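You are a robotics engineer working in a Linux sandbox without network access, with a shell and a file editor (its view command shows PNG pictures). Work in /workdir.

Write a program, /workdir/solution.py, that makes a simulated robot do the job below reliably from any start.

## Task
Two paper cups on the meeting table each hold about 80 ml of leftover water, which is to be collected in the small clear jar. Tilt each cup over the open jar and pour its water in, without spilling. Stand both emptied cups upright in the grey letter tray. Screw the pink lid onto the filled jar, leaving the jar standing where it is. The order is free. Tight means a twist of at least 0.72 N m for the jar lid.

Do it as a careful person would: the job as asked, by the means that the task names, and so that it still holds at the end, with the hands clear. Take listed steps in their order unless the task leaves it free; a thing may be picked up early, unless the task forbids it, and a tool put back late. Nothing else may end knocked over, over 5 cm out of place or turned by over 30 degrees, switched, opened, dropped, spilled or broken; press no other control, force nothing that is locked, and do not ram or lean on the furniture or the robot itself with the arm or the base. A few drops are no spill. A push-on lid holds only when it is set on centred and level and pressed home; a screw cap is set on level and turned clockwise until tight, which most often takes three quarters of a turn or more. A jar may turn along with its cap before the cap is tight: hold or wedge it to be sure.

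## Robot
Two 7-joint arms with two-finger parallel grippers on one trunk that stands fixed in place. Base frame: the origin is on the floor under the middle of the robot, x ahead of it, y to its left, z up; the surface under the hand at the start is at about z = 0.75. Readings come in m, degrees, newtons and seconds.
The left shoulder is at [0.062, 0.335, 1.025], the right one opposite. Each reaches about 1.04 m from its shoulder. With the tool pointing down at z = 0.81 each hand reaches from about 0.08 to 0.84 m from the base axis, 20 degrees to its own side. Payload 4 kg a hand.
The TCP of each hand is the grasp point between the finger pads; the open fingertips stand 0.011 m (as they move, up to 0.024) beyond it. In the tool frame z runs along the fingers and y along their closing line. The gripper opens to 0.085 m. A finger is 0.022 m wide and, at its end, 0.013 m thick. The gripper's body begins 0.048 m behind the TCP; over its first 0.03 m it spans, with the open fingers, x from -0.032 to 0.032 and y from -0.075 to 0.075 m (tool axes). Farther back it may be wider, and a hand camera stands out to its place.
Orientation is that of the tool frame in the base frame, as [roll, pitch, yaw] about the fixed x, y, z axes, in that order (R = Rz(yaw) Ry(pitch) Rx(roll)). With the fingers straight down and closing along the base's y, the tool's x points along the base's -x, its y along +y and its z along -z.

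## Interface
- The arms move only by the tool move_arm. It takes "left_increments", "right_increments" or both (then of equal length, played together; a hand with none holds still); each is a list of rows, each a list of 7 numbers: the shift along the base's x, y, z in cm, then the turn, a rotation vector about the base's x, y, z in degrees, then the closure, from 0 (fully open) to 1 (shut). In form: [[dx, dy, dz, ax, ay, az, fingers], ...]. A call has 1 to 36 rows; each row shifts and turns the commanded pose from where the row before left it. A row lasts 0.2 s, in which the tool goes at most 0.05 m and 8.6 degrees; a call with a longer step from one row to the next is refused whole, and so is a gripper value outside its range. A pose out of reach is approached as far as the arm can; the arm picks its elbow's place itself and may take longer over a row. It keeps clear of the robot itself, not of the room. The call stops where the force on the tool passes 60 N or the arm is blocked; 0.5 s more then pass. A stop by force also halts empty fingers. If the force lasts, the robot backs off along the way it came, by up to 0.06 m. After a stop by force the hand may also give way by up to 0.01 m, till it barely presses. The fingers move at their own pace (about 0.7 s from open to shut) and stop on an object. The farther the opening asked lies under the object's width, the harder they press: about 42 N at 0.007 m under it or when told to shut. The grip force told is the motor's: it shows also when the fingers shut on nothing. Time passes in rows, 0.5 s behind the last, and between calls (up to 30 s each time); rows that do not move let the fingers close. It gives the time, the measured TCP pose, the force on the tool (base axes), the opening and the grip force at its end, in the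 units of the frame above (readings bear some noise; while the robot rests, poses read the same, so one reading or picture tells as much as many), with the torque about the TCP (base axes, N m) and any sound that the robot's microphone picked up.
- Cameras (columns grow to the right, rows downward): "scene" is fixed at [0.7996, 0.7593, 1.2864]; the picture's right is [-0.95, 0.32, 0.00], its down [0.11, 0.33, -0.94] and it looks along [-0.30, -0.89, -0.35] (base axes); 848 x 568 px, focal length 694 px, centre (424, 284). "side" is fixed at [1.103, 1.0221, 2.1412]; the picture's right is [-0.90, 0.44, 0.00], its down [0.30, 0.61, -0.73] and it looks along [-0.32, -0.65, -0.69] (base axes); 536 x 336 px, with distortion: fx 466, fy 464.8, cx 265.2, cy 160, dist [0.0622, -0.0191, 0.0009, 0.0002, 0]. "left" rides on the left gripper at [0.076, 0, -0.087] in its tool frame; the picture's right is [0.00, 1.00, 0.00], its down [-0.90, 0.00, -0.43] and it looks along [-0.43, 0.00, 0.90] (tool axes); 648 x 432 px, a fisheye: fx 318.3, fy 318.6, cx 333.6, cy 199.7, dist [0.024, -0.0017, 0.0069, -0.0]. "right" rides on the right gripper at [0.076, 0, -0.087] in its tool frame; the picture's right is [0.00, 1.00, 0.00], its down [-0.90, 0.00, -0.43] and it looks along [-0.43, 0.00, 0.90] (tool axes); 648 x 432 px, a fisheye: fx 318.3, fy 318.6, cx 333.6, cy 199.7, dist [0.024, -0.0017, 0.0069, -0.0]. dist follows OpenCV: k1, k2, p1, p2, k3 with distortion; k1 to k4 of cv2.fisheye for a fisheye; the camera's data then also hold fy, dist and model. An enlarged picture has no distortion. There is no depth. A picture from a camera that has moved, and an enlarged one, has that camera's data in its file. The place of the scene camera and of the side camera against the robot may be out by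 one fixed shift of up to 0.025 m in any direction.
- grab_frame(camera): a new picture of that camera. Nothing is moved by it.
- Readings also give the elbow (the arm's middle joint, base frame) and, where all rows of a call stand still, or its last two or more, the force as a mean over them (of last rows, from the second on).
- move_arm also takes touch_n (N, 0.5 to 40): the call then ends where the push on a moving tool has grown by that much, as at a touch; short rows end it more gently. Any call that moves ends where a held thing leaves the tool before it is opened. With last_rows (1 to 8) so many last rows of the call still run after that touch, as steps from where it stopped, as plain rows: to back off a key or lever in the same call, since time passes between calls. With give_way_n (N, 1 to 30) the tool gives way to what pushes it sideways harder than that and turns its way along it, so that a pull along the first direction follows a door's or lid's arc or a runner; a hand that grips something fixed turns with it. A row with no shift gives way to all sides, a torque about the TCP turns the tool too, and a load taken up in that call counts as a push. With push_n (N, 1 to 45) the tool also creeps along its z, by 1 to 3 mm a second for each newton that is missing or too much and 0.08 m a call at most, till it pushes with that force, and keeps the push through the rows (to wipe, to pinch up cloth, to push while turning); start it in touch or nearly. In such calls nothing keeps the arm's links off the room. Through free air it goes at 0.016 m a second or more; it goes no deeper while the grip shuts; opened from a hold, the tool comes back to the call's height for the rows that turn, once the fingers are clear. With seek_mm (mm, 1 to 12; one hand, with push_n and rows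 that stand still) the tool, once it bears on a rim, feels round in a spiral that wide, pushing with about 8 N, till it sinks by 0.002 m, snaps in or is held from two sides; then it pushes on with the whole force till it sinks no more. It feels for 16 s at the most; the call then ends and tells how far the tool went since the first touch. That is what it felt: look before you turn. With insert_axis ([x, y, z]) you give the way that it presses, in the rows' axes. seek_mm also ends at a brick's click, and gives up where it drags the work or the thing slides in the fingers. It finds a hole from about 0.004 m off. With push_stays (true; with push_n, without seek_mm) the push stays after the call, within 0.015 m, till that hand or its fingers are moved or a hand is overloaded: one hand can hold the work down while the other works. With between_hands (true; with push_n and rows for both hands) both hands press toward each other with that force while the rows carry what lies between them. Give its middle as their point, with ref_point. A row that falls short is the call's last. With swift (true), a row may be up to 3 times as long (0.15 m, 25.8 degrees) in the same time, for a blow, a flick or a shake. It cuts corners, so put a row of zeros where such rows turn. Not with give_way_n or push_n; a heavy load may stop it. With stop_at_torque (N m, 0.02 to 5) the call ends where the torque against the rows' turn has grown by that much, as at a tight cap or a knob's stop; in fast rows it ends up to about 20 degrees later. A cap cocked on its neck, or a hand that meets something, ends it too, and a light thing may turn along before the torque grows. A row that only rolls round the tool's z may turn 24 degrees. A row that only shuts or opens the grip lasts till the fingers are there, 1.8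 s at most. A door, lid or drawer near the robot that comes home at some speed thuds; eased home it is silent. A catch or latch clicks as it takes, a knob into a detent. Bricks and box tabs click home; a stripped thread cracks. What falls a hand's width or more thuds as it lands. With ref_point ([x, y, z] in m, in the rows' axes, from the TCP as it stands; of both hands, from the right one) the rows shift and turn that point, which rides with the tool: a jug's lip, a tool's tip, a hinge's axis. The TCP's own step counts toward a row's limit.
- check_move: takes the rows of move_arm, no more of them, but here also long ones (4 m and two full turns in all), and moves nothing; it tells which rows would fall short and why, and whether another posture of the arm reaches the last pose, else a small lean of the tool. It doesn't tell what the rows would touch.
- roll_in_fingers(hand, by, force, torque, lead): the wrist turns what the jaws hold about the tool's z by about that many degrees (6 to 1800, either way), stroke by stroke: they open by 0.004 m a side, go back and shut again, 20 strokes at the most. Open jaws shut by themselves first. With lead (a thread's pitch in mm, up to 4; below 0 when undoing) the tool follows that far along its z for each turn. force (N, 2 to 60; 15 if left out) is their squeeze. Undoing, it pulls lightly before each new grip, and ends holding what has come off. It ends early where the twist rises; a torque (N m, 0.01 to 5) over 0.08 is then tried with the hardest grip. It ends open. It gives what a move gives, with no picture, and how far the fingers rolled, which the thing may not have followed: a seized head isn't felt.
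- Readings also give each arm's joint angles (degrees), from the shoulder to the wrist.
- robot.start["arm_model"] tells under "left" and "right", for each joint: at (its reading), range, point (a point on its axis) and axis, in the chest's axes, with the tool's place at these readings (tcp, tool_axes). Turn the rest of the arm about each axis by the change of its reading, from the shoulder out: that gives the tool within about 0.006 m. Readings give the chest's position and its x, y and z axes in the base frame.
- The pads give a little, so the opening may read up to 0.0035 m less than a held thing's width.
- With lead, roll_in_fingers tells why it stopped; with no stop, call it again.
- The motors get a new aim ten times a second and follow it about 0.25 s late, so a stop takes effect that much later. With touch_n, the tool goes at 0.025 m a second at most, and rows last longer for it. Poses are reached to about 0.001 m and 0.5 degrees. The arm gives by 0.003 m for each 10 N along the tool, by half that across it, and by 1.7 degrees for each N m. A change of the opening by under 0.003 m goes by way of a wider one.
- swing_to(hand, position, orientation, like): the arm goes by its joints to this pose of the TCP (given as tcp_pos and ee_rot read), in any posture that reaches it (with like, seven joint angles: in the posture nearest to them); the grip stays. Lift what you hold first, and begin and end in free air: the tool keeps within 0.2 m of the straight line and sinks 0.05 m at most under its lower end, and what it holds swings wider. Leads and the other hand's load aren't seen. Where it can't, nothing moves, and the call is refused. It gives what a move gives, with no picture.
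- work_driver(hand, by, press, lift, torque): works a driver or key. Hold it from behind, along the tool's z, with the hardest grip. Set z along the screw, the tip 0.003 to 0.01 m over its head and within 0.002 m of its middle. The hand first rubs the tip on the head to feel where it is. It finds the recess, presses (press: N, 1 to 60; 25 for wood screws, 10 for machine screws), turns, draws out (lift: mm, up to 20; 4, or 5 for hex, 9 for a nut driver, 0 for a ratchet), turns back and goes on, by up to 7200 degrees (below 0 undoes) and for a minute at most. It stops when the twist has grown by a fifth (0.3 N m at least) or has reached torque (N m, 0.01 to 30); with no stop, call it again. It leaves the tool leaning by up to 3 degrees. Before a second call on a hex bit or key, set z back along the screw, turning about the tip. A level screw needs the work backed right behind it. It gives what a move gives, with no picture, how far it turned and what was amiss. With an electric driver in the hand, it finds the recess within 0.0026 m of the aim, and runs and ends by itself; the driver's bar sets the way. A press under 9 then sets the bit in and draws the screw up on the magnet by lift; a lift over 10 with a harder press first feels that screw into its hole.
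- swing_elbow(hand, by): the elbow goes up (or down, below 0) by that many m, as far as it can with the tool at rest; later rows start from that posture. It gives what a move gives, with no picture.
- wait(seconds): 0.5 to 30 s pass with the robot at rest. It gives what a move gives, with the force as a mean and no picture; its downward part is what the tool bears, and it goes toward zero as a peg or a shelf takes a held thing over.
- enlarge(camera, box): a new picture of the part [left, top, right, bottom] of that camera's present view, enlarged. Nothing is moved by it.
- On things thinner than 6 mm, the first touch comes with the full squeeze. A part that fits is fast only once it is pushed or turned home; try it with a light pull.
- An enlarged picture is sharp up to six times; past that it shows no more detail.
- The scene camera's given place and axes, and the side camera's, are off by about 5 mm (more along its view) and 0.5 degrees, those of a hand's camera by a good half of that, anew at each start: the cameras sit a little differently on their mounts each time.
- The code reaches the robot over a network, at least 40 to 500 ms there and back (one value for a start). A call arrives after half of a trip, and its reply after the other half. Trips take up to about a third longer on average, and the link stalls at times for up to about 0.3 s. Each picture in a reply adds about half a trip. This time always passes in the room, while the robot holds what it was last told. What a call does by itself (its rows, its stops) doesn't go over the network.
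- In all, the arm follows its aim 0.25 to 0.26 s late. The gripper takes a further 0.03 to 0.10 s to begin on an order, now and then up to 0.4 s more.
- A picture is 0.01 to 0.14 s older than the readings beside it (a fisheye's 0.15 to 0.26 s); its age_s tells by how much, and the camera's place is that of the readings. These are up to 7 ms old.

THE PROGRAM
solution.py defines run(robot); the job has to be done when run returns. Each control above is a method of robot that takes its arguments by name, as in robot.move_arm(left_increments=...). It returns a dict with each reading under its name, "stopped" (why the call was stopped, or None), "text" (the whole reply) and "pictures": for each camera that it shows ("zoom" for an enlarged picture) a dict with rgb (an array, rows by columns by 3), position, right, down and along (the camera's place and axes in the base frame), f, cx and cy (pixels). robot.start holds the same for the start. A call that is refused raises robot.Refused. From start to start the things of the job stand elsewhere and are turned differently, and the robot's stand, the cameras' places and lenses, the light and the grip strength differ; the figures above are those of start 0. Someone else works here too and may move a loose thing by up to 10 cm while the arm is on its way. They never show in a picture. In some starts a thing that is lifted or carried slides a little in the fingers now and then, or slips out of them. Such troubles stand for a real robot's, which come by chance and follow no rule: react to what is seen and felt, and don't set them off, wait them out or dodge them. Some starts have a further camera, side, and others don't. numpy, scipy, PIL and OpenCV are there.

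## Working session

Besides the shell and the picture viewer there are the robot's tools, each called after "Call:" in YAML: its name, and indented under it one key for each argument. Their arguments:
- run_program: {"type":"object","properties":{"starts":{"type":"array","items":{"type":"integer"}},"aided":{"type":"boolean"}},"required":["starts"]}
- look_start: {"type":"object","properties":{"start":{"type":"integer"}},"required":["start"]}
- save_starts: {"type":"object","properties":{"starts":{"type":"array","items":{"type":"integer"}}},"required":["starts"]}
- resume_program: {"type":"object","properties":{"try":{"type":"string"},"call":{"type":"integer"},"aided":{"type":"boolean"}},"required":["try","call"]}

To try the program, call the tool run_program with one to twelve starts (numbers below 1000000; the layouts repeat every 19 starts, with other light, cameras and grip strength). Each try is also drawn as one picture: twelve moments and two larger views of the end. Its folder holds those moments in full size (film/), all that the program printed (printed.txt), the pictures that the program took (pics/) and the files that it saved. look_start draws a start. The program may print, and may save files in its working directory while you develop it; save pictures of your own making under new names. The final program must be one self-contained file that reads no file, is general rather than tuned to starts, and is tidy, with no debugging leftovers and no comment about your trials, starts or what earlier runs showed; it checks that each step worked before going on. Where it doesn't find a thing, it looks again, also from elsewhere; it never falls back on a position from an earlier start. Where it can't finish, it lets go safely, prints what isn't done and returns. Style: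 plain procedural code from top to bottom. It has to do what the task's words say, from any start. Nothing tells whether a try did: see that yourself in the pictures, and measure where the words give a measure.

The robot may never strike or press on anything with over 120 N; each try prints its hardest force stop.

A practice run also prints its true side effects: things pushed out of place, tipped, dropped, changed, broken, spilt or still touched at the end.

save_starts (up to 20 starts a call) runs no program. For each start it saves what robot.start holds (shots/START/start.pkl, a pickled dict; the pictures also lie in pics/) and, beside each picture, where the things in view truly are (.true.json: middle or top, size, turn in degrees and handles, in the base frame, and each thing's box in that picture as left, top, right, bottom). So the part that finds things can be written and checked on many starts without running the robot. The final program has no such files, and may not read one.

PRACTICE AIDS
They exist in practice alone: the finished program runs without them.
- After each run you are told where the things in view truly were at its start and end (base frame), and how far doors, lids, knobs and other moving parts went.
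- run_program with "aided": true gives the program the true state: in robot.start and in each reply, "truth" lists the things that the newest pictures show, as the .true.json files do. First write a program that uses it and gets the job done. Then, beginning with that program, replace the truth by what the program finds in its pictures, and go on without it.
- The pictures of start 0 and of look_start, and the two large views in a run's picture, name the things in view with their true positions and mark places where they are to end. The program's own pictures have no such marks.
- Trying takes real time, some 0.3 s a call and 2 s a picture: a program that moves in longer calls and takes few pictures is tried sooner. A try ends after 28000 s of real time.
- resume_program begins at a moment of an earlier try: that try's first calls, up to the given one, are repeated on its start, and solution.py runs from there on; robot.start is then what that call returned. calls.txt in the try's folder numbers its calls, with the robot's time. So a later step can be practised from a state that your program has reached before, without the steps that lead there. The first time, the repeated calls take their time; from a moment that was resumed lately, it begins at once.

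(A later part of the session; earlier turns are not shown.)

```bash
cd /workdir && for s in 103 107 108 109; do echo == $s; grep -E 'hold |Trouble|plan ' runs/017_start$s/trace.txt | grep -v -E 'lid hold|as_pl' | sed 's/hold //; s/  */ /g; s/lean //; s/fit //; s/grip //' | awk '/plan/{print "  ",$1,"plan";next}{print}' | cut -c1-70 | head -22; done | paste - - | cut -c1-150
```

```text
== 103	   83.8 plan
95.2 left [ 2.3 -0.3 -1.8] 13.1 0.69 0.0698 5.3	95.2 left [ 2.3 -0.1 -1.7] 13.0 0.69 0.0698 5.3
   105.6 plan	115.9 left [ 2.2 -0.2 -1.7] 13.1 0.54 0.0704 5.5
119.5 left [ 2.1 -0.3 -1.3] 13.0 0.53 0.0704 5.7	141.8 left [ 2.3 0.4 -1.5] 13.0 0.58 0.0704 5.2
   161.3 plan	165.7 left [ 2.1 -0.3 -1.4] 13.2 0.59 0.0704 5.1
171.3 left [ 2.2 -0.2 -1.2] 13.1 0.55 0.0704 4.9	   209.8 plan
229.1 right [ 2.8 -0.3 -25.1] 13.1 0.5 0.0709 5.5	Trouble: the cup has slid in the fingers
232.7 right [ 2.7 -0.2 -24.9] 13.0 0.5 0.0709 5.6	   238.5 plan
241.8 right [ 2.6 -0.2 -25.6] 14.0 0.48 0.0709 5.5	247.5 right [ 2.7 -0. -25.2] 13.2 0.5 0.0709 5.7
   287.0 plan	298.6 right [-1.1 -0.4 -3.6] 17.7 0.58 0.0672 4.1
298.6 right [-1. -0.3 -3.6] 17.5 0.58 0.0672 4.1	   314.1 plan
324.2 right [-0.8 -0.3 -1. ] 13.2 0.47 0.0676 4.2	== 107
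   84.0 plan	102.0 right [ 2. -0. -27.] 14.4 0.51 0.0763 2.6
Trouble: the cup has slid in the fingers	105.7 right [ 2.5 -0.1 -27.1] 14.7 0.51 0.0763 2.7
   112.7 plan	117.0 right [ 2.1 -0.1 -27.2] 14.4 0.52 0.0764 2.5
122.6 right [ 1.9 0. -27.3] 14.9 0.52 0.0764 2.3	   152.2 plan
171.3 left [ 3.7 0. -30.4] 12.8 0.4 0.0755 3.3	Trouble: the cup has slid in the fingers
171.3 left [ 3.7 0.1 -30.5] 12.8 0.4 0.0755 3.3	   188.0 plan
192.4 left [ 4. -0.1 -31.2] 13.3 0.43 0.0755 3.0	198.0 left [ 4.5 -0.1 -31.1] 14.6 0.43 0.0755 4.4
   238.3 plan	251.2 right [ 3.2 -0.3 -2.1] 13.1 0.69 0.0702 3.6
251.2 right [ 3.1 -0.3 -2. ] 13.0 0.69 0.0702 3.6	   259.9 plan
270.0 right [ 2.3 0. -1.2] 12.8 0.66 0.0702 3.9	273.5 right [ 2.3 -0.2 -1.2] 12.8 0.64 0.0702 3.7
295.9 right [ 2.8 -0.1 -2. ] 13.0 0.66 0.0699 3.4	   318.0 plan
== 108	   92.8 plan
109.2 right [ 4.4 0.1 -0.4] 12.4 0.74 0.0685 4.7	109.2 right [ 4.4 0.1 -0.4] 12.4 0.74 0.0685 4.7
   120.2 plan	131.8 right [ 3.3 -0.1 1.2] 12.0 0.72 0.0688 6.1
136.1 right [ 3.5 -0.1 0.8] 12.2 0.75 0.0688 5.6	159.7 right [ 4.1 -0.1 -0.1] 12.4 0.75 0.0688 4.6
   181.7 plan	186.9 right [3.8 0. 0.2] 12.5 0.78 0.0688 4.9
193.1 right [3.8 0.2 0.4] 12.4 0.74 0.0688 4.9	   224.8 plan
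238.6 right [ 3.1 0.3 -2.1] 12.5 0.67 0.07 5.0	238.6 right [ 3.1 0.3 -2.2] 12.5 0.67 0.07 5.0
   253.5 plan	265.6 right [ 2.9 -0.2 -1.9] 12.1 0.68 0.0701 5.1
269.9 right [ 2.9 -0.3 -2.1] 12.5 0.69 0.0701 4.8	293.6 right [ 3.2 -0.1 -2.6] 12.4 0.69 0.0701 4.4
   307.7 plan	313.0 right [ 2.9 -0.1 -2.2] 12.4 0.63 0.0701 4.7
319.1 right [ 2.9 -0.5 -1.5] 12.3 0.59 0.0701 4.7	   355.5 plan
   389.1 plan	== 109
   83.9 plan	97.0 left [ 1.5 0.1 -2.5] 12.6 0.73 0.07 5.4
97.0 left [ 1.5 0.1 -2.5] 12.6 0.74 0.07 5.4	   105.9 plan
117.2 left [ 5. -0.6 -1.1] 10.0 0.62 0.07 4.8	121.0 left [ 5.4 -0.9 -2.1] 10.0 0.64 0.07 4.6
143.6 left [ 5.6 -0.3 -2.3] 10.1 0.69 0.07 4.2	   158.9 plan
163.4 left [ 5.7 -0.5 -2.5] 10.6 0.71 0.07 4.1	169.2 left [ 5.5 -0.5 -2.2] 10.5 0.73 0.07 4.0
   209.1 plan	221.9 left [ 2.4 -0.3 -1.5] 12.7 0.66 0.07 4.1
221.9 left [ 2.5 -0.3 -1.7] 12.7 0.66 0.07 4.1	   234.2 plan
245.1 left [ 5.7 -0.2 -1.4] 9.5 0.68 0.0699 4.3	248.9 left [ 5.6 -0.1 -1.3] 9.5 0.74 0.0699 4.6
271.6 left [ 8.7 -0.6 1.8] 9.1 0.65 0.0695 2.9	   282.8 plan
287.8 left [ 8.8 -0.8 2.1] 9.2 0.64 0.0695 2.8	294.4 left [ 8.3 -0.9 2.6] 9.0 0.69 0.0695 3.4
   329.1 plan	   358.8 plan
```

```bash
cd /workdir && ls && wc -l src/*.py && ls runs | tail -8
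```

```text
build.sh
dev
mont.py
pics
runs
shots
solution.py
src
src_v1
src_v2
start0
v
   46 src/00_head.py
   74 src/10_geom.py
   70 src/20_pics.py
   17 src/30_calib.py
  131 src/40_find.py
  264 src/50_plan.py
  154 src/60_move.py
  108 src/70_look.py
  139 src/80_cups.py
  154 src/85_lid.py
   90 src/90_run.py
 1247 total
016_start110
016_start111
017_start101
017_start103
017_start107
017_start108
017_start109
017_start110
```

```bash
cd /workdir && cat src/00_head.py src/10_geom.py src/20_pics.py src/30_calib.py
```

```text
"""Pour two paper cups into the jar, stand them in the letter tray, and screw the jar's lid on.

The hand cameras find the things. A pose is a row of x, y, z, azimuth, pitch and roll: the fingers
point along the azimuth, pitched down, and at no roll they close level, with the camera on top.
A plan is a list of poses. Each step makes many plans and takes the easiest that the arm can follow.
"""
from types import SimpleNamespace

import cv2
import numpy as np
from scipy.spatial.transform import Rotation

# The things (m). Heights count from the surface that a thing stands on.
TABLE = 0.75
CUP_HEIGHT, CUP_RIM, CUP_FOOT, CUP_TAPER = 0.112, 0.0448, 0.0295, 0.13
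CUP_GIVE = 0.001                                 # m for each N of grip
SLEEVE, BAND = (0.020, 0.0865), (0.045, 0.061)
JAR_HEIGHT, JAR_RADIUS = 0.093, 0.036
RING_HEIGHT, RING_RADIUS = 0.076, 0.029
LID_HEIGHT, LID_RADIUS = 0.015, 0.0305
LID_SEATED, THREAD_LEAD = 0.0845, 0.004
TRAY_HALF, TRAY_INSET = np.array([0.1275, 0.1725]), 0.005
TRAY_WALL, TRAY_FLOOR, TRAY_STUB = 0.065, 0.004, 0.05

# The robot.
HANDS = ("left", "right")
SIDE = {"left": 1, "right": -1}
OTHER = {"left": "right", "right": "left"}
SHOULDER = {hand: np.array([0.062, 0.335 * SIDE[hand], 1.025]) for hand in HANDS}
UPPER_ARM, FOREARM, HAND_LENGTH = 0.4208, 0.3143, 0.3095
FULL_GAP = 0.085
CAMERA_MOUNT, CAMERA_TILT = np.array([0.076, 0.0, -0.087]), np.radians(25.5)
UP = np.array([0.0, 0.0, 1.0])

# How the things are handled.
TRAVEL = 0.22                                    # height of the TCP at which a held cup clears everything
CUP_PITCH, CUP_GRIP, CUP_AHEAD, CUP_GAP = 14, 0.064, 0.002, 0.0685
CUP_SLACK, CUP_FIRM, CUP_WEDGED = 2.3, 3.3, 6.0  # N of grip; a much harder one creases the paper
CUP_LEANS = (0, 8, 15)                           # degrees by which a cup may be set down on the edge of its foot
JAR_PITCH, JAR_GRIP, JAR_AHEAD = 6, 0.052, 0.008
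LID_GRIP, LID_LOOSE, LID_TRAVEL = 0.021, 0.07, 0.18
TIGHT, TIGHT_ENOUGH = 1.05, 0.8                  # N m
POUR = np.array([                                # tilt; the lip's distance short of the jar's axis, and over its mouth
    [40, 0.012, 0.125], [40, 0.012, 0.05], [54, 0.008, 0.028], [64, 0.006, 0.017],
    [73, 0.005, 0.013], [90, 0.004, 0.012], [108, 0.002, 0.012]])
GLANCES = ((30, 30), (30, 55), (0, 30), (0, 60), (-35, 35), (45, 20), (-35, 60))    # inward azimuth, pitch


# ---------------------------------------------------------------- geometry

def length(v):
    return np.linalg.norm(v, axis=-1)


def unit(v):
    return v / np.maximum(length(v), 1e-12)[..., None]


def heading(degrees):
    """Level unit vectors that point this many degrees left of the base's x."""
    a = np.radians(degrees)
    return np.stack([np.cos(a), np.sin(a), np.zeros_like(a)], -1)


def bearing(v):
    return np.degrees(np.arctan2(v[..., 1], v[..., 0]))


def at(xy, height):
    """Points at a height over the table."""
    xy = np.asarray(xy, float)[..., :2]
    return np.concatenate([xy, np.full(xy.shape[:-1] + (1,), TABLE + height)], -1)


def grid(*axes):
    return np.stack(np.meshgrid(*axes, indexing="ij"), -1).reshape(-1, len(axes))


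def square(half, step):
    return grid(*[np.arange(-half, half + step / 2, step)] * 2)


def line(a, b, count):
    return a[..., None, :] + np.linspace(0, 1, count)[:, None] * (b - a)[..., None, :]


def arc(centre, radius, azimuth, start, stop, count):
    """Level arcs, with their ends given in degrees from an azimuth."""
    return centre[..., None, :] + radius * heading(np.asarray(azimuth)[..., None] + np.linspace(start, stop, count))


def on_tray(tray, points):
    """Points given along the tray's own x and y, on the table, for rows of x, y, yaw."""
    yaw = tray[..., 2:]
    return at(tray, 0)[..., None, :] + points[:, :1] * heading(yaw) + points[:, 1:] * heading(yaw + 90)


def tray_outline(tray, inset=0.0):
    """The tray's wall on the table, anticlockwise from one end of the gap in its front to the other."""
    x, y = TRAY_HALF - inset
    return on_tray(tray, np.array([[x - TRAY_STUB, -y], [x, -y], [x, y], [-x, y], [-x, -y], [TRAY_STUB - x, -y]]))


def poses(points, azimuth, pitch, roll=0.0):
    return np.stack(np.broadcast_arrays(*np.moveaxis(points, -1, 0), azimuth, pitch, roll), -1).astype(float)


def frames(pose):
    """The tool's axes at poses, as the columns of matrices."""
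    turns = Rotation.from_euler("ZYZ", pose.reshape(-1, 6)[:, 3:] + [0, 90, 180], degrees=True)
    return turns.as_matrix().reshape(pose.shape[:-1] + (3, 3))


def shifted(pose, back=0.0, up=0.0):
    """Poses drawn back against their azimuth and raised."""
    return np.concatenate([pose[..., :3] - back * heading(pose[..., 3]) + up * UP, pose[..., 3:]], -1)


def raised(pose, height=TRAVEL):
    return shifted(pose, up=np.maximum(TABLE + height - pose[..., 2:3], 0))


# ---------------------------------------------------------------- pictures

def with_features(picture):
    """The picture with maps of how bright, rough, pink, tan and tray-grey each pixel is."""
    r, g, b = cv2.split(cv2.GaussianBlur(picture["rgb"].astype(np.float32), (0, 0), 0.6))
    total = r + g + b + 30
    light = np.log(total)
    bright = light > np.percentile(light, 70)
    red, blue = (hue - np.median(hue[bright]) for hue in ((r - g) / total, (b - g) / total))
    rough = np.tanh(cv2.GaussianBlur(np.abs(light - cv2.GaussianBlur(light, (0, 0), 2)), (0, 0), 1.5) / 0.03)
    return dict(picture, light=light, rough=rough, pink=np.minimum(red, 2 * blue), tan=np.minimum(red - blue, -3 * blue),
                grey=np.exp(-((red + 0.018) ** 2 + (blue - 0.03) ** 2) / 0.022 ** 2),
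                colour=cv2.merge([light, 5 * red, 5 * blue]))


def project(view, points):
    """Pixels of base-frame points in a fisheye view."""
    axes = np.array([view["right"], view["down"], view["along"]])
    x, y, z = np.moveaxis((points - view["position"]) @ axes.T, -1, 0)
    r = np.hypot(x, y) + 1e-9
    angle = np.arctan2(r, z)
    scale = angle * np.polyval([*view["dist"][::-1], 1], angle * angle) / r
    return np.stack([view["f"] * x * scale + view["cx"], view["fy"] * y * scale + view["cy"]], -1)


def sample(image, pixels):
    """The image's values at these pixels, NaN outside it."""
    flat = pixels.reshape(-1, 2).astype(np.float32)
    padded = np.pad(flat, ((0, -len(flat) % 1024), (0, 0))).reshape(-1, 1024, 2)
    values = cv2.remap(image, padded, None, cv2.INTER_LINEAR, borderValue=(np.nan,) * 4)
    return values.reshape(-1, *image.shape[2:])[:len(flat)].reshape(pixels.shape[:-1] + image.shape[2:])


def across(view, feature, curve, width):
    """A feature left of, on and right of curves (..., n, 3), about this many metres to either side."""
    reach = np.clip(width * view["f"] / length(curve[..., 0, :] - view["position"]).mean(), 1, 16)
    image = cv2.GaussianBlur(view[feature], (0, 0), 0.4 * reach)
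    pixels = project(view, curve)
    left = unit(np.gradient(pixels, axis=-2))[..., ::-1] * [reach, -reach]
    return sample(image, pixels + left), sample(image, pixels), sample(image, pixels - left)


def steps(view, feature, curve, width, full):
    """For each point of a curve, from -1 to 1, how much higher a feature is on its left."""
    left, _, right = across(view, feature, curve, width)
    return np.nan_to_num(np.tanh((left - right) / full))


def edges(view, curve, width, full):
    """For each point of a curve, from 0 to 1, how much the colour changes across it."""
    left, middle, right = across(view, "colour", curve, width)
    change = length(left - middle) + length(right - middle)
    return np.nan_to_num(np.tanh(change / full))


def ridges(view, feature, curve, width, full):
    """For each point of a curve, from 0 to 1, how much higher a feature is there than on both sides."""
    left, middle, right = across(view, feature, curve, width)
    return np.nan_to_num(np.tanh((middle - np.maximum(left, right)) / full)).clip(0)


def climb(score, tried, step, width, rounds=6):
    """The best of the tried rows, bettered on ever finer grids with ever sharper edges. Gives its score too."""
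    offsets = grid(*[np.arange(-2, 3)] * len(step)) * step
    for i in range(rounds):
        best = tried[score(tried, width * 0.7 ** i).argmax()]
        tried = best + offsets * 0.55 ** (i + 1)
    return best, score(best[None], width * 0.5)[0]


def camera_place(view):
    """Where a hand's camera sits in the tool frame, from the edges of the open finger pads. Gives the fit too."""
    c, s = np.cos(CAMERA_TILT), np.sin(CAMERA_TILT)
    view = dict(view, position=np.zeros(3), right=[0, 1, 0], down=[-c, 0, -s], along=[-s, 0, c])
    y = FULL_GAP / 2
    corners = np.array([[[0.011, y + 0.0055, 0.0071], [0.011, y + 0.001, 0.0071]],
                        [[0.006, y, 0.011], [-0.006, y, 0.011]],
                        [[-0.011, y, 0.005], [-0.011, y, -0.022]]])
    pad = line(corners[:, 0], corners[:, 1], 10)
    outline = np.concatenate([pad[:, ::-1], pad * [1, -1, 1]])

    def score(places, width):
        return steps(view, "light", outline - places[:, None, None], width, 1.0).mean((1, 2))

    return climb(score, CAMERA_MOUNT + grid(*[np.linspace(-0.0112, 0.0112, 17)] * 3), [0.0014] * 3, 0.0012)
```

```bash
cd /workdir && cat src/40_find.py
```

```text
# ---------------------------------------------------------------- finding things
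# Each *_fit says, from about 0 to 1, how well a view shows the thing with its foot at each of some points.

def cup_fit(view, feet, width):
    """A white rim over a tan sleeve with a dark band."""
    facing = bearing(view["position"] - feet)

    def girth(height, start, stop, count=8):
        return arc(feet + height * UP, CUP_FOOT + CUP_TAPER * height, facing, start, stop, count)

    sleeve = np.stack([girth(SLEEVE[0], -55, 55), girth(SLEEVE[1], 60, -60)], 1)
    band = np.stack([girth(BAND[0], 55, -55), girth(BAND[1], -55, 55)], 1)
    rim = arc(feet + CUP_HEIGHT * UP, CUP_RIM, facing, 0, 345, 24)
    return (0.5 * steps(view, "tan", sleeve, width, 0.08).mean((1, 2))
            + 0.2 * steps(view, "tan", band, width, 0.08).mean((1, 2)) + 0.3 * edges(view, rim, width, 0.3).mean(1))


def jar_fit(view, feet, width):
    """A thin pink ring round the neck."""
    return ridges(view, "pink", arc(feet + RING_HEIGHT * UP, RING_RADIUS, 0, 0, 350, 36), width + 0.003, 0.03).mean(1)


def lid_fit(view, feet, width):
    """A level pink disc, whose outline is its lower edge where the side faces the camera, else its upper one."""
    low = arc(feet, LID_RADIUS, 0, 0, 350, 36)
    facing = ((low - feet[:, None]) * (view["position"] - low)).sum(-1) > 0
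    lower, upper = steps(view, "pink", np.stack([low, low + LID_HEIGHT * UP]), width, 0.1)
    return np.where(facing, lower, upper).mean(1)


def capped_fit(view, feet, width):
    """The jar with the lid on it."""
    return lid_fit(view, feet + (LID_SEATED - 0.002) * UP, width)


def tray_fit(view, trays, width):
    """A grey box with a gap in its front, for rows of x, y, yaw."""
    low, high = (line(corners[:, [1, 2, 3, 5]], corners[:, [2, 3, 4, 0]], 14)[:, :, 1:-1]
                 for corners in (tray_outline(trays, TRAY_INSET), tray_outline(trays) + TRAY_WALL * UP))
    outward = np.cross(low[:, :, -1] - low[:, :, 0], high[:, :, 0] - low[:, :, 0])
    lower = ((outward * (view["position"] - low[:, :, 0])).sum(-1) > 0) | [False, False, False, True]
    outline = steps(view, "grey", np.where(lower[..., None, None], low, high), width, 0.5).mean((1, 2))
    return 0.7 * outline + edges(view, high, width, 0.4).mean(2) @ [0.12, 0.12, 0.12, -0.12]


def together(fit, views, rows, width):
    """The best fit in any of the views, where a far view counts less than a near one."""
    distances = [length(at(rows, 0) - view["position"]) for view in views]
    return np.max([fit(view, rows, width) * (1.1 - 0.3 * d) for view, d in zip(views, distances)], 0)


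def showing(views, feature, height, spread, level, spots):
    """The spots that have a feature of at least this level within some pixels, in any view."""
    kernel = np.ones((spread, spread), np.uint8)
    values = [sample(cv2.dilate(cv2.blur(view[feature], (2, 2)), kernel), project(view, at(spots, height))) for view in views]
    return spots[np.nan_to_num(values).max(0) > level]


def find_round(fit, views, spots, step, height=0.0):
    """Where among the spots a round thing that stands at this height is seen best, and its fit."""
    def score(xy, width):
        return together(fit, views, at(xy, height), width)

    if not len(spots):
        return np.zeros(2), 0.0
    rough = spots[score(spots, step).argmax()]
    best = climb(score, rough + square(4 * step, step / 3), [step / 3] * 2, 0.6 * step, rounds=4)[0]
    return best, score(best[None], 0.5 * step)[0]


def find_tray(views, spots, yaws, last=None):
    """The tray's x, y and yaw, and its fit. What the views leave open stays as it last was."""
    def score(rows, width):
        change = 0 if last is None else length((rows - last) * [1, 1, 0.003])
        return together(tray_fit, views, rows, width) - np.minimum(2 * change, 0.06)

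    trays = np.array([[*spot, yaw] for spot in spots for yaw in yaws])
    starts = trays[np.argsort(-score(trays, 0.015))[:4]]
    return max((climb(score, start[None], [0.015, 0.015, 6], 0.012) for start in starts), key=lambda found: found[1])


def find_table_edge(views, thing):
    """The table's near edge, as the azimuth of the way onto the table and the edge's distance from the base."""
    def score(lines, width):
        ahead, left = heading(lines[:, 0]), heading(lines[:, 0] + 90)
        middle = at(ahead * lines[:, 1:] + left * (left @ thing)[:, None], 0)
        edge = line(middle + 0.7 * left, middle - 0.7 * left, 50)
        behind = ahead @ thing > lines[:, 1]
        return behind * sum(steps(view, "light", edge, width, 0.6).mean(1) for view in views)

    return climb(score, grid(np.arange(-70, 71, 2), np.arange(0.05, 0.9, 0.015)), [2, 0.015], 0.02)[0]


def oval(middle, axis, side, radius, squeeze, half=176):
    """Points of a ring that is squeezed by so much from either side, to this many degrees from its back."""
    a = np.radians(np.arange(-half, half + 1, 8))[:, None]
    return (middle[..., None, :] - (radius - squeeze) * np.sin(a) * side
            + radius * np.cos(a) * np.cross(side, axis)[..., None, :])


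def find_held_cup(view, expected, squeeze):
    """The middle of a held cup's rim and the cup's axis in the tool frame, near the expected ones, and the fit."""
    side, upright = view["axes"][:, 1], view["axes"] @ expected[1]
    ahead = np.cross(upright, side)
    heights = np.array([SLEEVE[1], BAND[1], BAND[0], SLEEVE[0]])[:, None]

    def placed(rows):
        axis = upright * np.cos(np.radians(rows[:, 3:])) + ahead * np.sin(np.radians(rows[:, 3:]))
        shift = rows[:, :3] @ [ahead, side, upright] + (CUP_HEIGHT - CUP_GRIP) * (axis - upright)
        return view["tcp"] + view["axes"] @ expected[0] + shift, axis

    def score(rows, width):
        middle, axis = placed(rows)
        rim = oval(middle - 0.0015 * axis, axis, side, CUP_RIM, squeeze)
        girths = oval(middle[:, None] - (CUP_HEIGHT - heights) * axis[:, None], axis[:, None], side,
                      CUP_FOOT + CUP_TAPER * heights[:, None], squeeze, 48)
        return (0.72 * ridges(view, "rough", rim, width + 0.0035, 0.4).mean(1) - np.abs(rows) @ [4, 0, 0, 0.002]
                + steps(view, "tan", girths, width, 0.08).mean(2) @ [0.22, -0.06, 0.06, -0.04])

    near = grid(np.linspace(-0.006, 0.014, 11), [0], np.linspace(-0.04, 0.04, 41), np.linspace(-20, 20, 11))
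    best, fit = climb(score, near, [0.002, 0.001, 0.002, 3], 0.002)
    middle, axis = placed(best[None])
    return np.concatenate([middle - view["tcp"], axis]) @ view["axes"], fit


def find_lid(view, guess):
    """The middle of a level lid's lower edge, near a guess, and the fit."""
    near = guess + grid(*[np.linspace(-0.016, 0.016, 9)] * 2, np.linspace(-0.012, 0.028, 11))
    return climb(lambda feet, width: lid_fit(view, feet, width), near, [0.004] * 3, 0.003, rounds=8)
```

```bash
cd /workdir && cat src/50_plan.py src/60_move.py
```

```text
# ---------------------------------------------------------------- planning

def arm_links(hand, pose):
    """The wrist from the shoulder, and the directions of the upper arm and the forearm with the elbow up."""
    wrist = pose[..., :3] - HAND_LENGTH * frames(pose)[..., 2] - SHOULDER[hand]
    out, span = unit(wrist), length(wrist)[..., None]
    along = (UPPER_ARM ** 2 - FOREARM ** 2 + span ** 2) / (2 * span)
    elbow = along * out + np.sqrt((UPPER_ARM ** 2 - along ** 2).clip(1e-6)) * unit(UP - out * out[..., 2:])
    return wrist, unit(elbow), unit(wrist - elbow)


def wrist_angles(pose, upper, fore):
    """The wrist's joint angles. It is bent down for steep poses and up for flat ones, which keeps it off its limits."""
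    hinge = unit(np.cross(upper, fore))
    m = np.stack([np.cross(hinge, fore), hinge, fore], -2) @ frames(pose) * [-1, -1, 1]
    side = np.where(pose[..., 4] > 60, 1, -1)
    return np.degrees([np.arctan2(side * m[..., 1, 2], side * m[..., 0, 2]), side * np.arccos(m[..., 2, 2].clip(-1, 1)),
                       np.arctan2(side * m[..., 2, 1], -side * m[..., 2, 0])])


def joint_angles(hand, pose, present):
    """The joint angles for a pose with the elbow up. A nearly straight wrist bends the way that is nearer to the present."""
    wrist, upper, fore = arm_links(hand, pose)
    angles = np.array([bearing(wrist), np.degrees(np.arctan2(upper @ heading(bearing(wrist)), upper[2])), 0,
                       np.degrees(np.arccos(upper @ fore)), *wrist_angles(pose, upper, fore)])
    angles *= [-1, 1, 1, 1, 1, 1, 1] if hand == "left" else [1, 1, -1, 1, -1, 1, -1]
    flipped = angles * [1, 1, 1, 1, 1, -1, 1] - np.sign(angles) * [0, 0, 0, 0, 180, 0, 180]
    return flipped if abs(angles[5]) < 25 and length(flipped - present) < length(angles - present) else angles


def hand_balls(pose, gap, load=0.0):
    """Middles and radii of balls that fill the fingers, the hand with its fittings, the wrist and a load round the TCP."""
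    y = gap / 2
    paired = np.array([[0, y + 0.005, 0.002, 0.011], [0, y + 0.008, -0.025, 0.014], [0, y + 0.012, -0.05, 0.02],
                       [0, y + 0.012, -0.08, 0.02], [-0.05, 0.015, -0.094, 0.006], [-0.05, 0.015, -0.124, 0.006],
                       [0.058, 0.025, -0.16, 0.025]])
    single = [[0, 0, -0.078, 0.032], [0, 0, -0.12, 0.04], [0, 0, -0.18, 0.046], [0, 0, -0.245, 0.046], [0, 0, -0.31, 0.06],
              [-0.04, 0, -0.101, 0.016], [0.086, 0, -0.094, 0.02], [0, 0, 0, load]]
    balls = np.concatenate([paired, paired * [1, -1, 1, 1], single])
    return pose[..., None, :3] + balls[:, :3] @ np.swapaxes(frames(pose), -1, -2), balls[:, 3]


def clear_of(balls, start, stop, radius, height):
    """The least distance of balls from a wall along a line on the table; with no length, from a round thing."""
    middles, radii = balls
    offset, run = middles[..., :2] - start[:2], stop[:2] - start[:2]
    share = (offset @ run / (run @ run + 1e-12)).clip(0, 1)
    beside = length(offset - share[..., None] * run) - radius
    return (np.hypot(beside.clip(0), (middles[..., 2] - TABLE - height).clip(0)) - radii).min(-1)


def among(thing, things):
    return any(thing is other for other in things)


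def loose_things(job):
    """The things that are neither in a hand nor, like the lid in the end, on another one."""
    things = [job.jar, *job.cups, job.tray] + ([] if job.capped else [job.lid])
    return [thing for thing in things if not among(thing, job.held.values())]


def round_things(job, besides):
    return [thing for thing in loose_things(job) if thing.at is not None and not among(thing, (job.tray, *besides))]


def clearance(job, balls, besides):
    """The least distance of balls from the things, and from the chairs that may stand behind the table's edge."""
    behind, left = heading(job.edge[0]) * (job.edge[1] - 0.35), heading(job.edge[0] + 90)
    walls = [(behind - 2 * left, behind + 2 * left, 0.1, 0.22)]
    walls += [(thing.at, thing.at, thing.radius, thing.height) for thing in round_things(job, besides)]
    if job.tray.at is not None:
        outline = tray_outline(job.tray.at)
        walls += [(a, b, 0.002, TRAY_WALL) for a, b in zip(outline, outline[1:])]
    return np.min([clear_of(balls, *wall) for wall in walls], 0)


def crowding(room):
    return np.where(room > 0.002, 3 * np.exp(-room.clip(0) / 0.012), np.inf)


def strain(hand, pose):
    """How near poses come to the arm's limits; infinite beyond them."""
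    wrist, upper, fore = arm_links(hand, pose)
    span, (first, bend, last) = length(wrist), np.abs(wrist_angles(pose, upper, fore))
    twist = np.maximum(first, last) * np.minimum(bend / 30, 1)
    possible = (span > 0.27) & (span < 0.724) & (bend < 108) & (wrist[..., 0] > 0.08)
    return np.where(possible, ((span - 0.52) / 0.2) ** 4 + (bend / 100) ** 4 + (twist / 150) ** 8, np.inf)


def effort(job, hand, plans, gap, besides=(), load=0.0):
    """How awkward each plan is for an arm; infinite where it is out of reach or touches something."""
    room = clearance(job, hand_balls(line(plans[:, :-1], plans[:, 1:], 4), gap, load), besides).min((1, 2))
    askew = np.abs(plans[:, 0, 3] - bearing(plans[:, -1] - poses(SHOULDER[hand], 0, 0)))
    return strain(hand, plans).max(1) + crowding(room) + (askew / 90) ** 2


def azimuths(hand, spot, most):
    return bearing(at(spot, 0) - SHOULDER[hand]) + np.arange(-most, most + 1, 6.0)


def grip_poses(job, thing, azimuth, lean):
    """The poses of the fingers round a cup or the jar. A hand that leans more keeps farther back, clear of the rim."""
    height, pitch, ahead = thing.grip
    spot = at(thing.at, height + floor_height(job, thing.at))
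    return poses(spot - (ahead + 0.0007 * np.asarray(lean)[..., None]) * heading(azimuth), azimuth, pitch + lean)


def grip_plans(job, hand, thing):
    """Plans to come down behind a cup or the jar and put the open fingers round it, and their efforts."""
    turns, leans = grid(azimuths(hand, thing.at, 120), CUP_LEANS if floor_height(job, thing.at) else [0]).T
    grip = grip_poses(job, thing, turns, leans)
    before = shifted(grip, 0.08, 0.03 + 0.001 * leans[:, None])
    plans = np.stack([raised(before), before, grip], 1)
    besides = [thing, job.lid] if thing is job.jar else [thing]
    return plans, effort(job, hand, plans, FULL_GAP, besides) + strain(hand, raised(grip)) + 0.15 * leans


def upright_hold():
    """The middle of the rim and the axis of a cup just gripped, in the tool frame."""
    return np.array([[CUP_AHEAD, 0, CUP_HEIGHT - CUP_GRIP], UP]) @ frames(poses(np.zeros(3), 0, CUP_PITCH))


def upright_pitch(hold):
    """The hand's pitch at which a held cup is upright."""
    return np.degrees(np.arctan2(-hold[1, 2], hold[1, 0]))


def pour_poses(jar, azimuth, side, hold):
    """The poses that roll a held cup to one side with its lip over the jar's mouth."""
    rise = hold[1, 2] ** 2
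    roll = np.degrees(np.arccos(((np.cos(np.radians(POUR[:, 0])) - rise) / (1 - rise)).clip(-1, 1)))
    pose = poses(np.zeros(3), np.asarray(azimuth)[..., None], upright_pitch(hold), side * roll)
    middle, axis = frames(pose) @ hold[0], frames(pose) @ hold[1]
    lip = middle + CUP_RIM * unit(axis * axis[..., 2:] - UP)
    pose[..., :3] = at(jar, JAR_HEIGHT) - POUR[:, 1:2] * heading(bearing(axis)) + POUR[:, 2:] * UP - lip
    return pose


def pour_plans(job, hand, cup, hold):
    plans = np.concatenate([pour_poses(job.jar.at, azimuths(hand, job.jar.at, 90), side, hold) for side in (1, -1)])
    plans = np.concatenate([raised(plans[:, :1]) * [1, 1, 1, 1, 1, 0], plans], 1)
    return plans, effort(job, hand, plans, CUP_GAP, [cup, job.jar], load=0.06)


def stand_poses(spots, azimuth, lean, hold):
    """The poses at which a held cup, leaning away from the hand, stands on spots with the far edge of its foot."""
    pose = poses(spots + CUP_FOOT * heading(azimuth), azimuth, upright_pitch(hold) + lean)
    pose[..., :3] -= frames(pose) @ (hold[0] - CUP_HEIGHT * hold[1] + CUP_FOOT * unit(np.cross(hold[1], [0, 1, 0])))
    return pose


def stand_plans(job, hand, cup, hold, spots):
    """Plans to stand a held cup on one of the spots and draw the hand back, their efforts and their spots."""
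    number, turns, leans = grid(np.arange(len(spots)), azimuths(hand, spots.mean(0), 84)[::2], CUP_LEANS).T
    spots = spots[number.astype(int)]
    stand = stand_poses(spots, turns, leans, hold)
    away = shifted(stand, 0.075, 0.035)
    plans = np.stack([raised(stand), stand, away, raised(away)], 1)
    middles, radii = hand_balls(stand, FULL_GAP)
    room = np.min([(middles[..., 2] - radii).min(1) - spots[:, 2] + 0.01,
                   *(length(spots[:, :2] - other.at) - 2 * CUP_RIM for other in round_things(job, [cup]))], 0)
    return plans, effort(job, hand, plans, FULL_GAP, [cup]) + crowding(room) + 0.04 * leans, spots


def tray_plans(job, hand, cup, hold):
    inside = grid(np.linspace(-0.07, 0.07, 8), np.linspace(-0.115, 0.115, 13))
    plans, efforts, spots = stand_plans(job, hand, cup, hold, on_tray(job.tray.at, inside) + TRAY_FLOOR * UP)
    return plans, efforts + crowding(-beside_tray(job, spots[:, :2]) - CUP_RIM), spots


def table_plans(job, hand, cup, hold, near):
    """Plans to stand a held cup on the table beside its way to the jar, the nearer to a point the better."""
    spots = (line(cup.at, cup.at if job.jar.at is None else job.jar.at, 8)[:, None] + square(0.06, 0.06)).reshape(-1, 2)
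    plans, efforts, spots = stand_plans(job, hand, cup, hold, at(spots, 0))
    room = np.minimum(spots @ heading(job.edge[0]) - job.edge[1] - 0.05, beside_tray(job, spots[:, :2]) - CUP_RIM)
    return plans, efforts + crowding(room) + length(spots[:, :2] - near) / 0.08, spots


def beside_tray(job, spots):
    """How far spots lie outside the tray's wall; below 0 inside it."""
    if job.tray.at is None:
        return np.full(spots.shape[:-1], np.inf)
    sides = heading(job.tray.at[2] + np.array([0, 90]))[:, :2]
    return (np.abs((spots - job.tray.at[:2]) @ sides.T) - TRAY_HALF).max(-1)


def floor_height(job, spot):
    return TRAY_FLOOR if beside_tray(job, spot) < 0 else 0.0


def stored(job, cup):
    """Whether a cup has been emptied and set down in the tray, and still stands there."""
    return not cup.full and cup.set_down and cup.at is not None and beside_tray(job, cup.at) < 0.01 - CUP_FOOT


def room_for_next(job, cup, spots):
    """For each spot of a cup in the tray, the least effort with which the other cup can then be stood there."""
    later = [other for other in job.cups if other is not cup and other.at is not None and not stored(job, other)]
    if not later:
        return 0.0
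    first = best_hand(job, later[0])
    options = [tray_plans(job, hand, later[0], upright_hold()) for hand in (first, OTHER[first])]
    plans, efforts, places = (np.concatenate(parts) for parts in zip(*options))
    efforts[len(efforts) // 2:] += 5
    possible = np.isfinite(efforts)
    balls = hand_balls(plans[possible, 1:3], FULL_GAP)
    distinct, which = np.unique(spots, axis=0, return_inverse=True)
    rooms = [np.minimum(clear_of(balls, spot, spot, CUP_RIM, CUP_HEIGHT).min(1), length(places[possible] - spot) - 2 * CUP_RIM)
             for spot in distinct]
    return (efforts[possible] + crowding(np.array(rooms))).min(1, initial=30)[which.ravel()]


def best_hand(job, cup):
    """The hand that can grip a cup and do most of what is left to do with it."""
    def burden(hand):
        grip = grip_plans(job, hand, cup)[1].min()
        pour = pour_plans(job, hand, cup, upright_hold())[1].min(initial=40) if cup.full else 0
        return grip + pour + tray_plans(job, hand, cup, upright_hold())[1].min(initial=20) + 3 * cup.tries[hand]

    return min(HANDS, key=burden)


def grip_height(pitch):
    """How high the TCP is over the foot of a gripped lid; the corners of leaning fingers hang lower."""
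    return LID_GRIP + 0.008 * np.cos(np.radians(pitch))


def lid_plans(job, hand, pitch):
    """Plans to come down on the lid, and their efforts."""
    grip = poses(at(job.lid.at, grip_height(pitch) + floor_height(job, job.lid.at)), azimuths(hand, job.lid.at, 120), pitch)
    plans = np.stack([raised(grip, LID_TRAVEL), grip], 1)
    return plans, effort(job, hand, plans, FULL_GAP, [job.lid])


def turn_poses(spot, height, turns, pitch, offset):
    """Poses at these azimuths that keep a point of the tool frame over a spot, at a height."""
    pose = poses(at(spot, height), turns, pitch)
    pose[..., :3] -= frames(pose) @ offset
    return pose


def stroke(job, hand, pitch, holder_pose):
    """The azimuths, in clockwise order, of the longest turn that a hand can make on the jar's lid."""
    turns = azimuths(hand, job.jar.at, 150)[::-1]
    pose = turn_poses(job.jar.at, LID_SEATED + LID_GRIP, turns, pitch, np.zeros(3))
    (ours, our_radii), (theirs, their_radii) = hand_balls(pose, LID_LOOSE), hand_balls(holder_pose, 2 * JAR_RADIUS)
    room = (length(ours[:, :, None] - theirs) - our_radii[:, None] - their_radii).min((1, 2))
    free = np.isfinite(strain(hand, pose) + strain(hand, shifted(pose, up=0.05))) & (room > 0)
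    runs = np.split(turns, np.flatnonzero(~free))
    return max((run[np.isin(run, turns[free])] for run in runs), key=len)


def best_for_lid(job):
    """The hand, and its pitch, that can both pick the lid up and make long strokes while the other one holds the jar."""
    def burden(option):
        hand, pitch = option
        plans, efforts = grip_plans(job, OTHER[hand], job.jar)
        steps = min(len(stroke(job, hand, pitch, plans[efforts.argmin(), -1])), 25) - 4
        pick = 0 if job.capped else lid_plans(job, hand, pitch)[1].min()
        return efforts.min() + pick + 40 / max(steps, 0.1) + 0.04 * (90 - pitch) + job.lid.tries.count(option)

    return min(((hand, pitch) for hand in HANDS for pitch in (90, 80, 72, 65)), key=burden)


# ---------------------------------------------------------------- moving

def need(condition, trouble):
    if not condition:
        raise RuntimeError(trouble)


def measured(job, hand):
    """The TCP and the tool's axes, as last read."""
    return np.array(job.now[hand + "_tcp_pos"]), Rotation.from_euler("xyz", job.now[hand + "_ee_rot"], degrees=True).as_matrix()


def gripping(job, hand):
    return job.now[hand + "_gripper_force"] > 1.0 and job.now[hand + "_finger_gap"] > 0.05


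def rows_for(job, hand, path):
    """The increments that lead from what a hand was last told through a path of poses."""
    points, axes = np.vstack([job.aim[hand][0], path[:, :3]]), np.concatenate([[job.aim[hand][1]], frames(path)])
    turns = Rotation.from_matrix(axes[1:] @ np.swapaxes(axes[:-1], 1, 2)).as_rotvec(degrees=True)
    rows = np.c_[100 * np.diff(points, axis=0), turns, np.full(len(path), 1 - job.gap[hand] / FULL_GAP)]
    return {hand + "_increments": rows.tolist()}


def divided(start, plan, speed, spin):
    """A plan cut into steps of at most this many metres and degrees."""
    path = [start]
    for goal in np.reshape(plan, (-1, 6)):
        change = goal - path[-1]
        count = int(np.ceil(max(length(change[:3]) / speed, np.abs(change[3:]).sum() / spin, 1e-3)))
        path.extend(line(path[-1], goal, count + 1)[1:])


def note_arrival(job, hand, path):
    """Keep track of where a hand is after a path. Gives why it stopped short, or None, and the pose's number."""
    tcp, axes = measured(job, hand)
    turns = Rotation.from_matrix(axes @ np.swapaxes(frames(path), 1, 2)).as_rotvec(degrees=True)
    miss = length(path[:, :3] - tcp) + 0.002 * length(turns)
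    trouble = job.now["stopped"] or ("out of reach" if miss[-1] > 0.02 else None)
    if trouble or "out of reach" in job.now["text"]:
        nearest = miss.argmin()
        job.pose[hand], job.aim[hand] = np.r_[tcp, path[nearest, 3:] + [turns[nearest, 2], 0, 0]], (tcp, axes)
    else:
        job.pose[hand], job.aim[hand] = path[-1], (path[-1, :3], frames(path[-1]))
    return trouble, miss.argmin() if trouble else len(path) - 1


def try_move(job, hand, plan, speed=0.035, spin=7.0, **options):
    """Follow a plan and come to rest. Gives why the arm stopped short, or None."""
    path = divided(job.pose[hand], plan, speed, spin)
    path = np.vstack([path, path[-1]])
    while len(path):
        part = np.array_split(path, (len(path) + 35) // 36)[0]
        job.now = job.robot.move_arm(**rows_for(job, hand, part), **options)
        trouble, reached = note_arrival(job, hand, part)
        if trouble and not ("left the tool" in trouble and gripping(job, hand)):
            return trouble
        path = path[reached + 1:]
    return None


def move(job, hand, plan, **pace):
    trouble = try_move(job, hand, plan, **pace)
    need(not trouble, f"the {hand} arm stopped: {trouble}")


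def set_gap(job, hand, gap):
    job.gap[hand] = gap
    job.now = job.robot.move_arm(**{hand + "_increments": [[0.0] * 6 + [1 - gap / FULL_GAP]] * 3})


def swing(job, hand, pose):
    """Go to a pose by the joints, into the posture with the elbow up. Gives whether it could be done."""
    like = joint_angles(hand, pose, job.now[hand + "_joint angles"])
    try:
        job.now = job.robot.swing_to(hand=hand, position=pose[:3].tolist(), like=like.tolist(),
                                     orientation=Rotation.from_matrix(frames(pose)).as_euler("xyz", degrees=True).tolist())
    except job.robot.Refused:
        return False
    return not note_arrival(job, hand, pose[None])[0]


def wrist_pose(hand, wrist, inward, pitch):
    """The pose with the wrist so far ahead of, outside and above the shoulder, and the fingers turned inward."""
    pose = poses(SHOULDER[hand] + np.multiply(wrist, [1, SIDE[hand], 1]), -inward * SIDE[hand], pitch)
    pose[:3] += HAND_LENGTH * frames(pose)[:, 2]
    return pose


def route(hand, start, goal, stage):
    """Poses round the shoulder, so many degrees apart. Between flat and steep ones the wrist straightens high in front."""
    if (start[4] > 60) != (goal[4] > 60):
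        first, last = (wrist_pose(hand, [0.4, 0.05, 0.25], 0, 70 if pose[4] > 60 else 5) for pose in (start, goal))
        return [*route(hand, start, first, stage), last, *route(hand, last, goal, stage)]
    ends = np.array([start, goal])
    count = int(np.ceil(np.abs((goal - start) * [140, 140, 140, 1, 1, 1]).max() / stage - 0.01)) + 1
    wrists = (ends[:, :3] - HAND_LENGTH * frames(ends)[..., 2] - SHOULDER[hand])[:, :2]
    way = line(start, goal, count)
    wrist = SHOULDER[hand] + np.linspace(*length(wrists), count)[:, None] * heading(np.linspace(*bearing(wrists), count))
    way[:, :2] = (wrist + HAND_LENGTH * frames(way)[..., 2])[:, :2]
    return way[1:]


def travel(job, hand, goal, height=TRAVEL):
    """Go up, over all things and down to a pose. The way over goes by the joints, since rows let the elbow sink in turns."""
    if job.pose[hand][2] < TABLE + height - 0.002:
        move(job, hand, raised(job.pose[hand], height), speed=0.025)
    for pose in route(hand, job.pose[hand], raised(goal, height), 22 if hand in job.held else 50):
        if not swing(job, hand, pose):
            move(job, hand, pose)
    if goal[2] < TABLE + height - 0.002:
        move(job, hand, goal, speed=0.025)


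def park(job, hand, glance=GLANCES[0]):
    """Bring a hand high up at its own side, from where its camera overlooks the table."""
    travel(job, hand, wrist_pose(hand, [0.15, 0.26, 0.36], *glance))


def in_reach(job, hand, plan):
    path = divided(job.pose[hand], plan, 0.02, 5)
    path = path[np.linspace(0, len(path) - 1, min(len(path), 36)).round().astype(int)]
    return "fall short" not in job.robot.check_move(**rows_for(job, hand, path))["text"]


def choose(job, hand, plans, efforts, height=TRAVEL):
    """Go to the beginning of the easiest plan that the arm can follow, and give its number."""
    efforts = efforts.copy()
    for _ in range(8):
        best = efforts.argmin()
        if not np.isfinite(efforts[best]):
            break
        travel(job, hand, plans[best, 0], height)
        if in_reach(job, hand, plans[best]):
            return best
        efforts += 3 * np.exp(-length(plans[:, -1, 3:] - plans[best, -1, 3:]) / 20)
        efforts[best] = np.inf
    raise RuntimeError(f"the {hand} arm finds no way")


def withdraw(job, hand):
    """Open the fingers, draw them back from a cup or jar that stands between them, and go up."""
    steep = job.pose[hand][4] > 60
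    job.held.pop(hand, None)
    set_gap(job, hand, LID_LOOSE if steep else FULL_GAP)
    if not steep and job.pose[hand][2] < TABLE + CUP_HEIGHT + 0.03:
        if any(length(thing.at - job.pose[hand][:2]) < 0.06 for thing in round_things(job, [])):
            move(job, hand, shifted(job.pose[hand], 0.075, 0.035), speed=0.008)
    move(job, hand, raised(job.pose[hand], LID_TRAVEL if steep else TRAVEL), speed=0.02)
    if steep:
        set_gap(job, hand, FULL_GAP)
```

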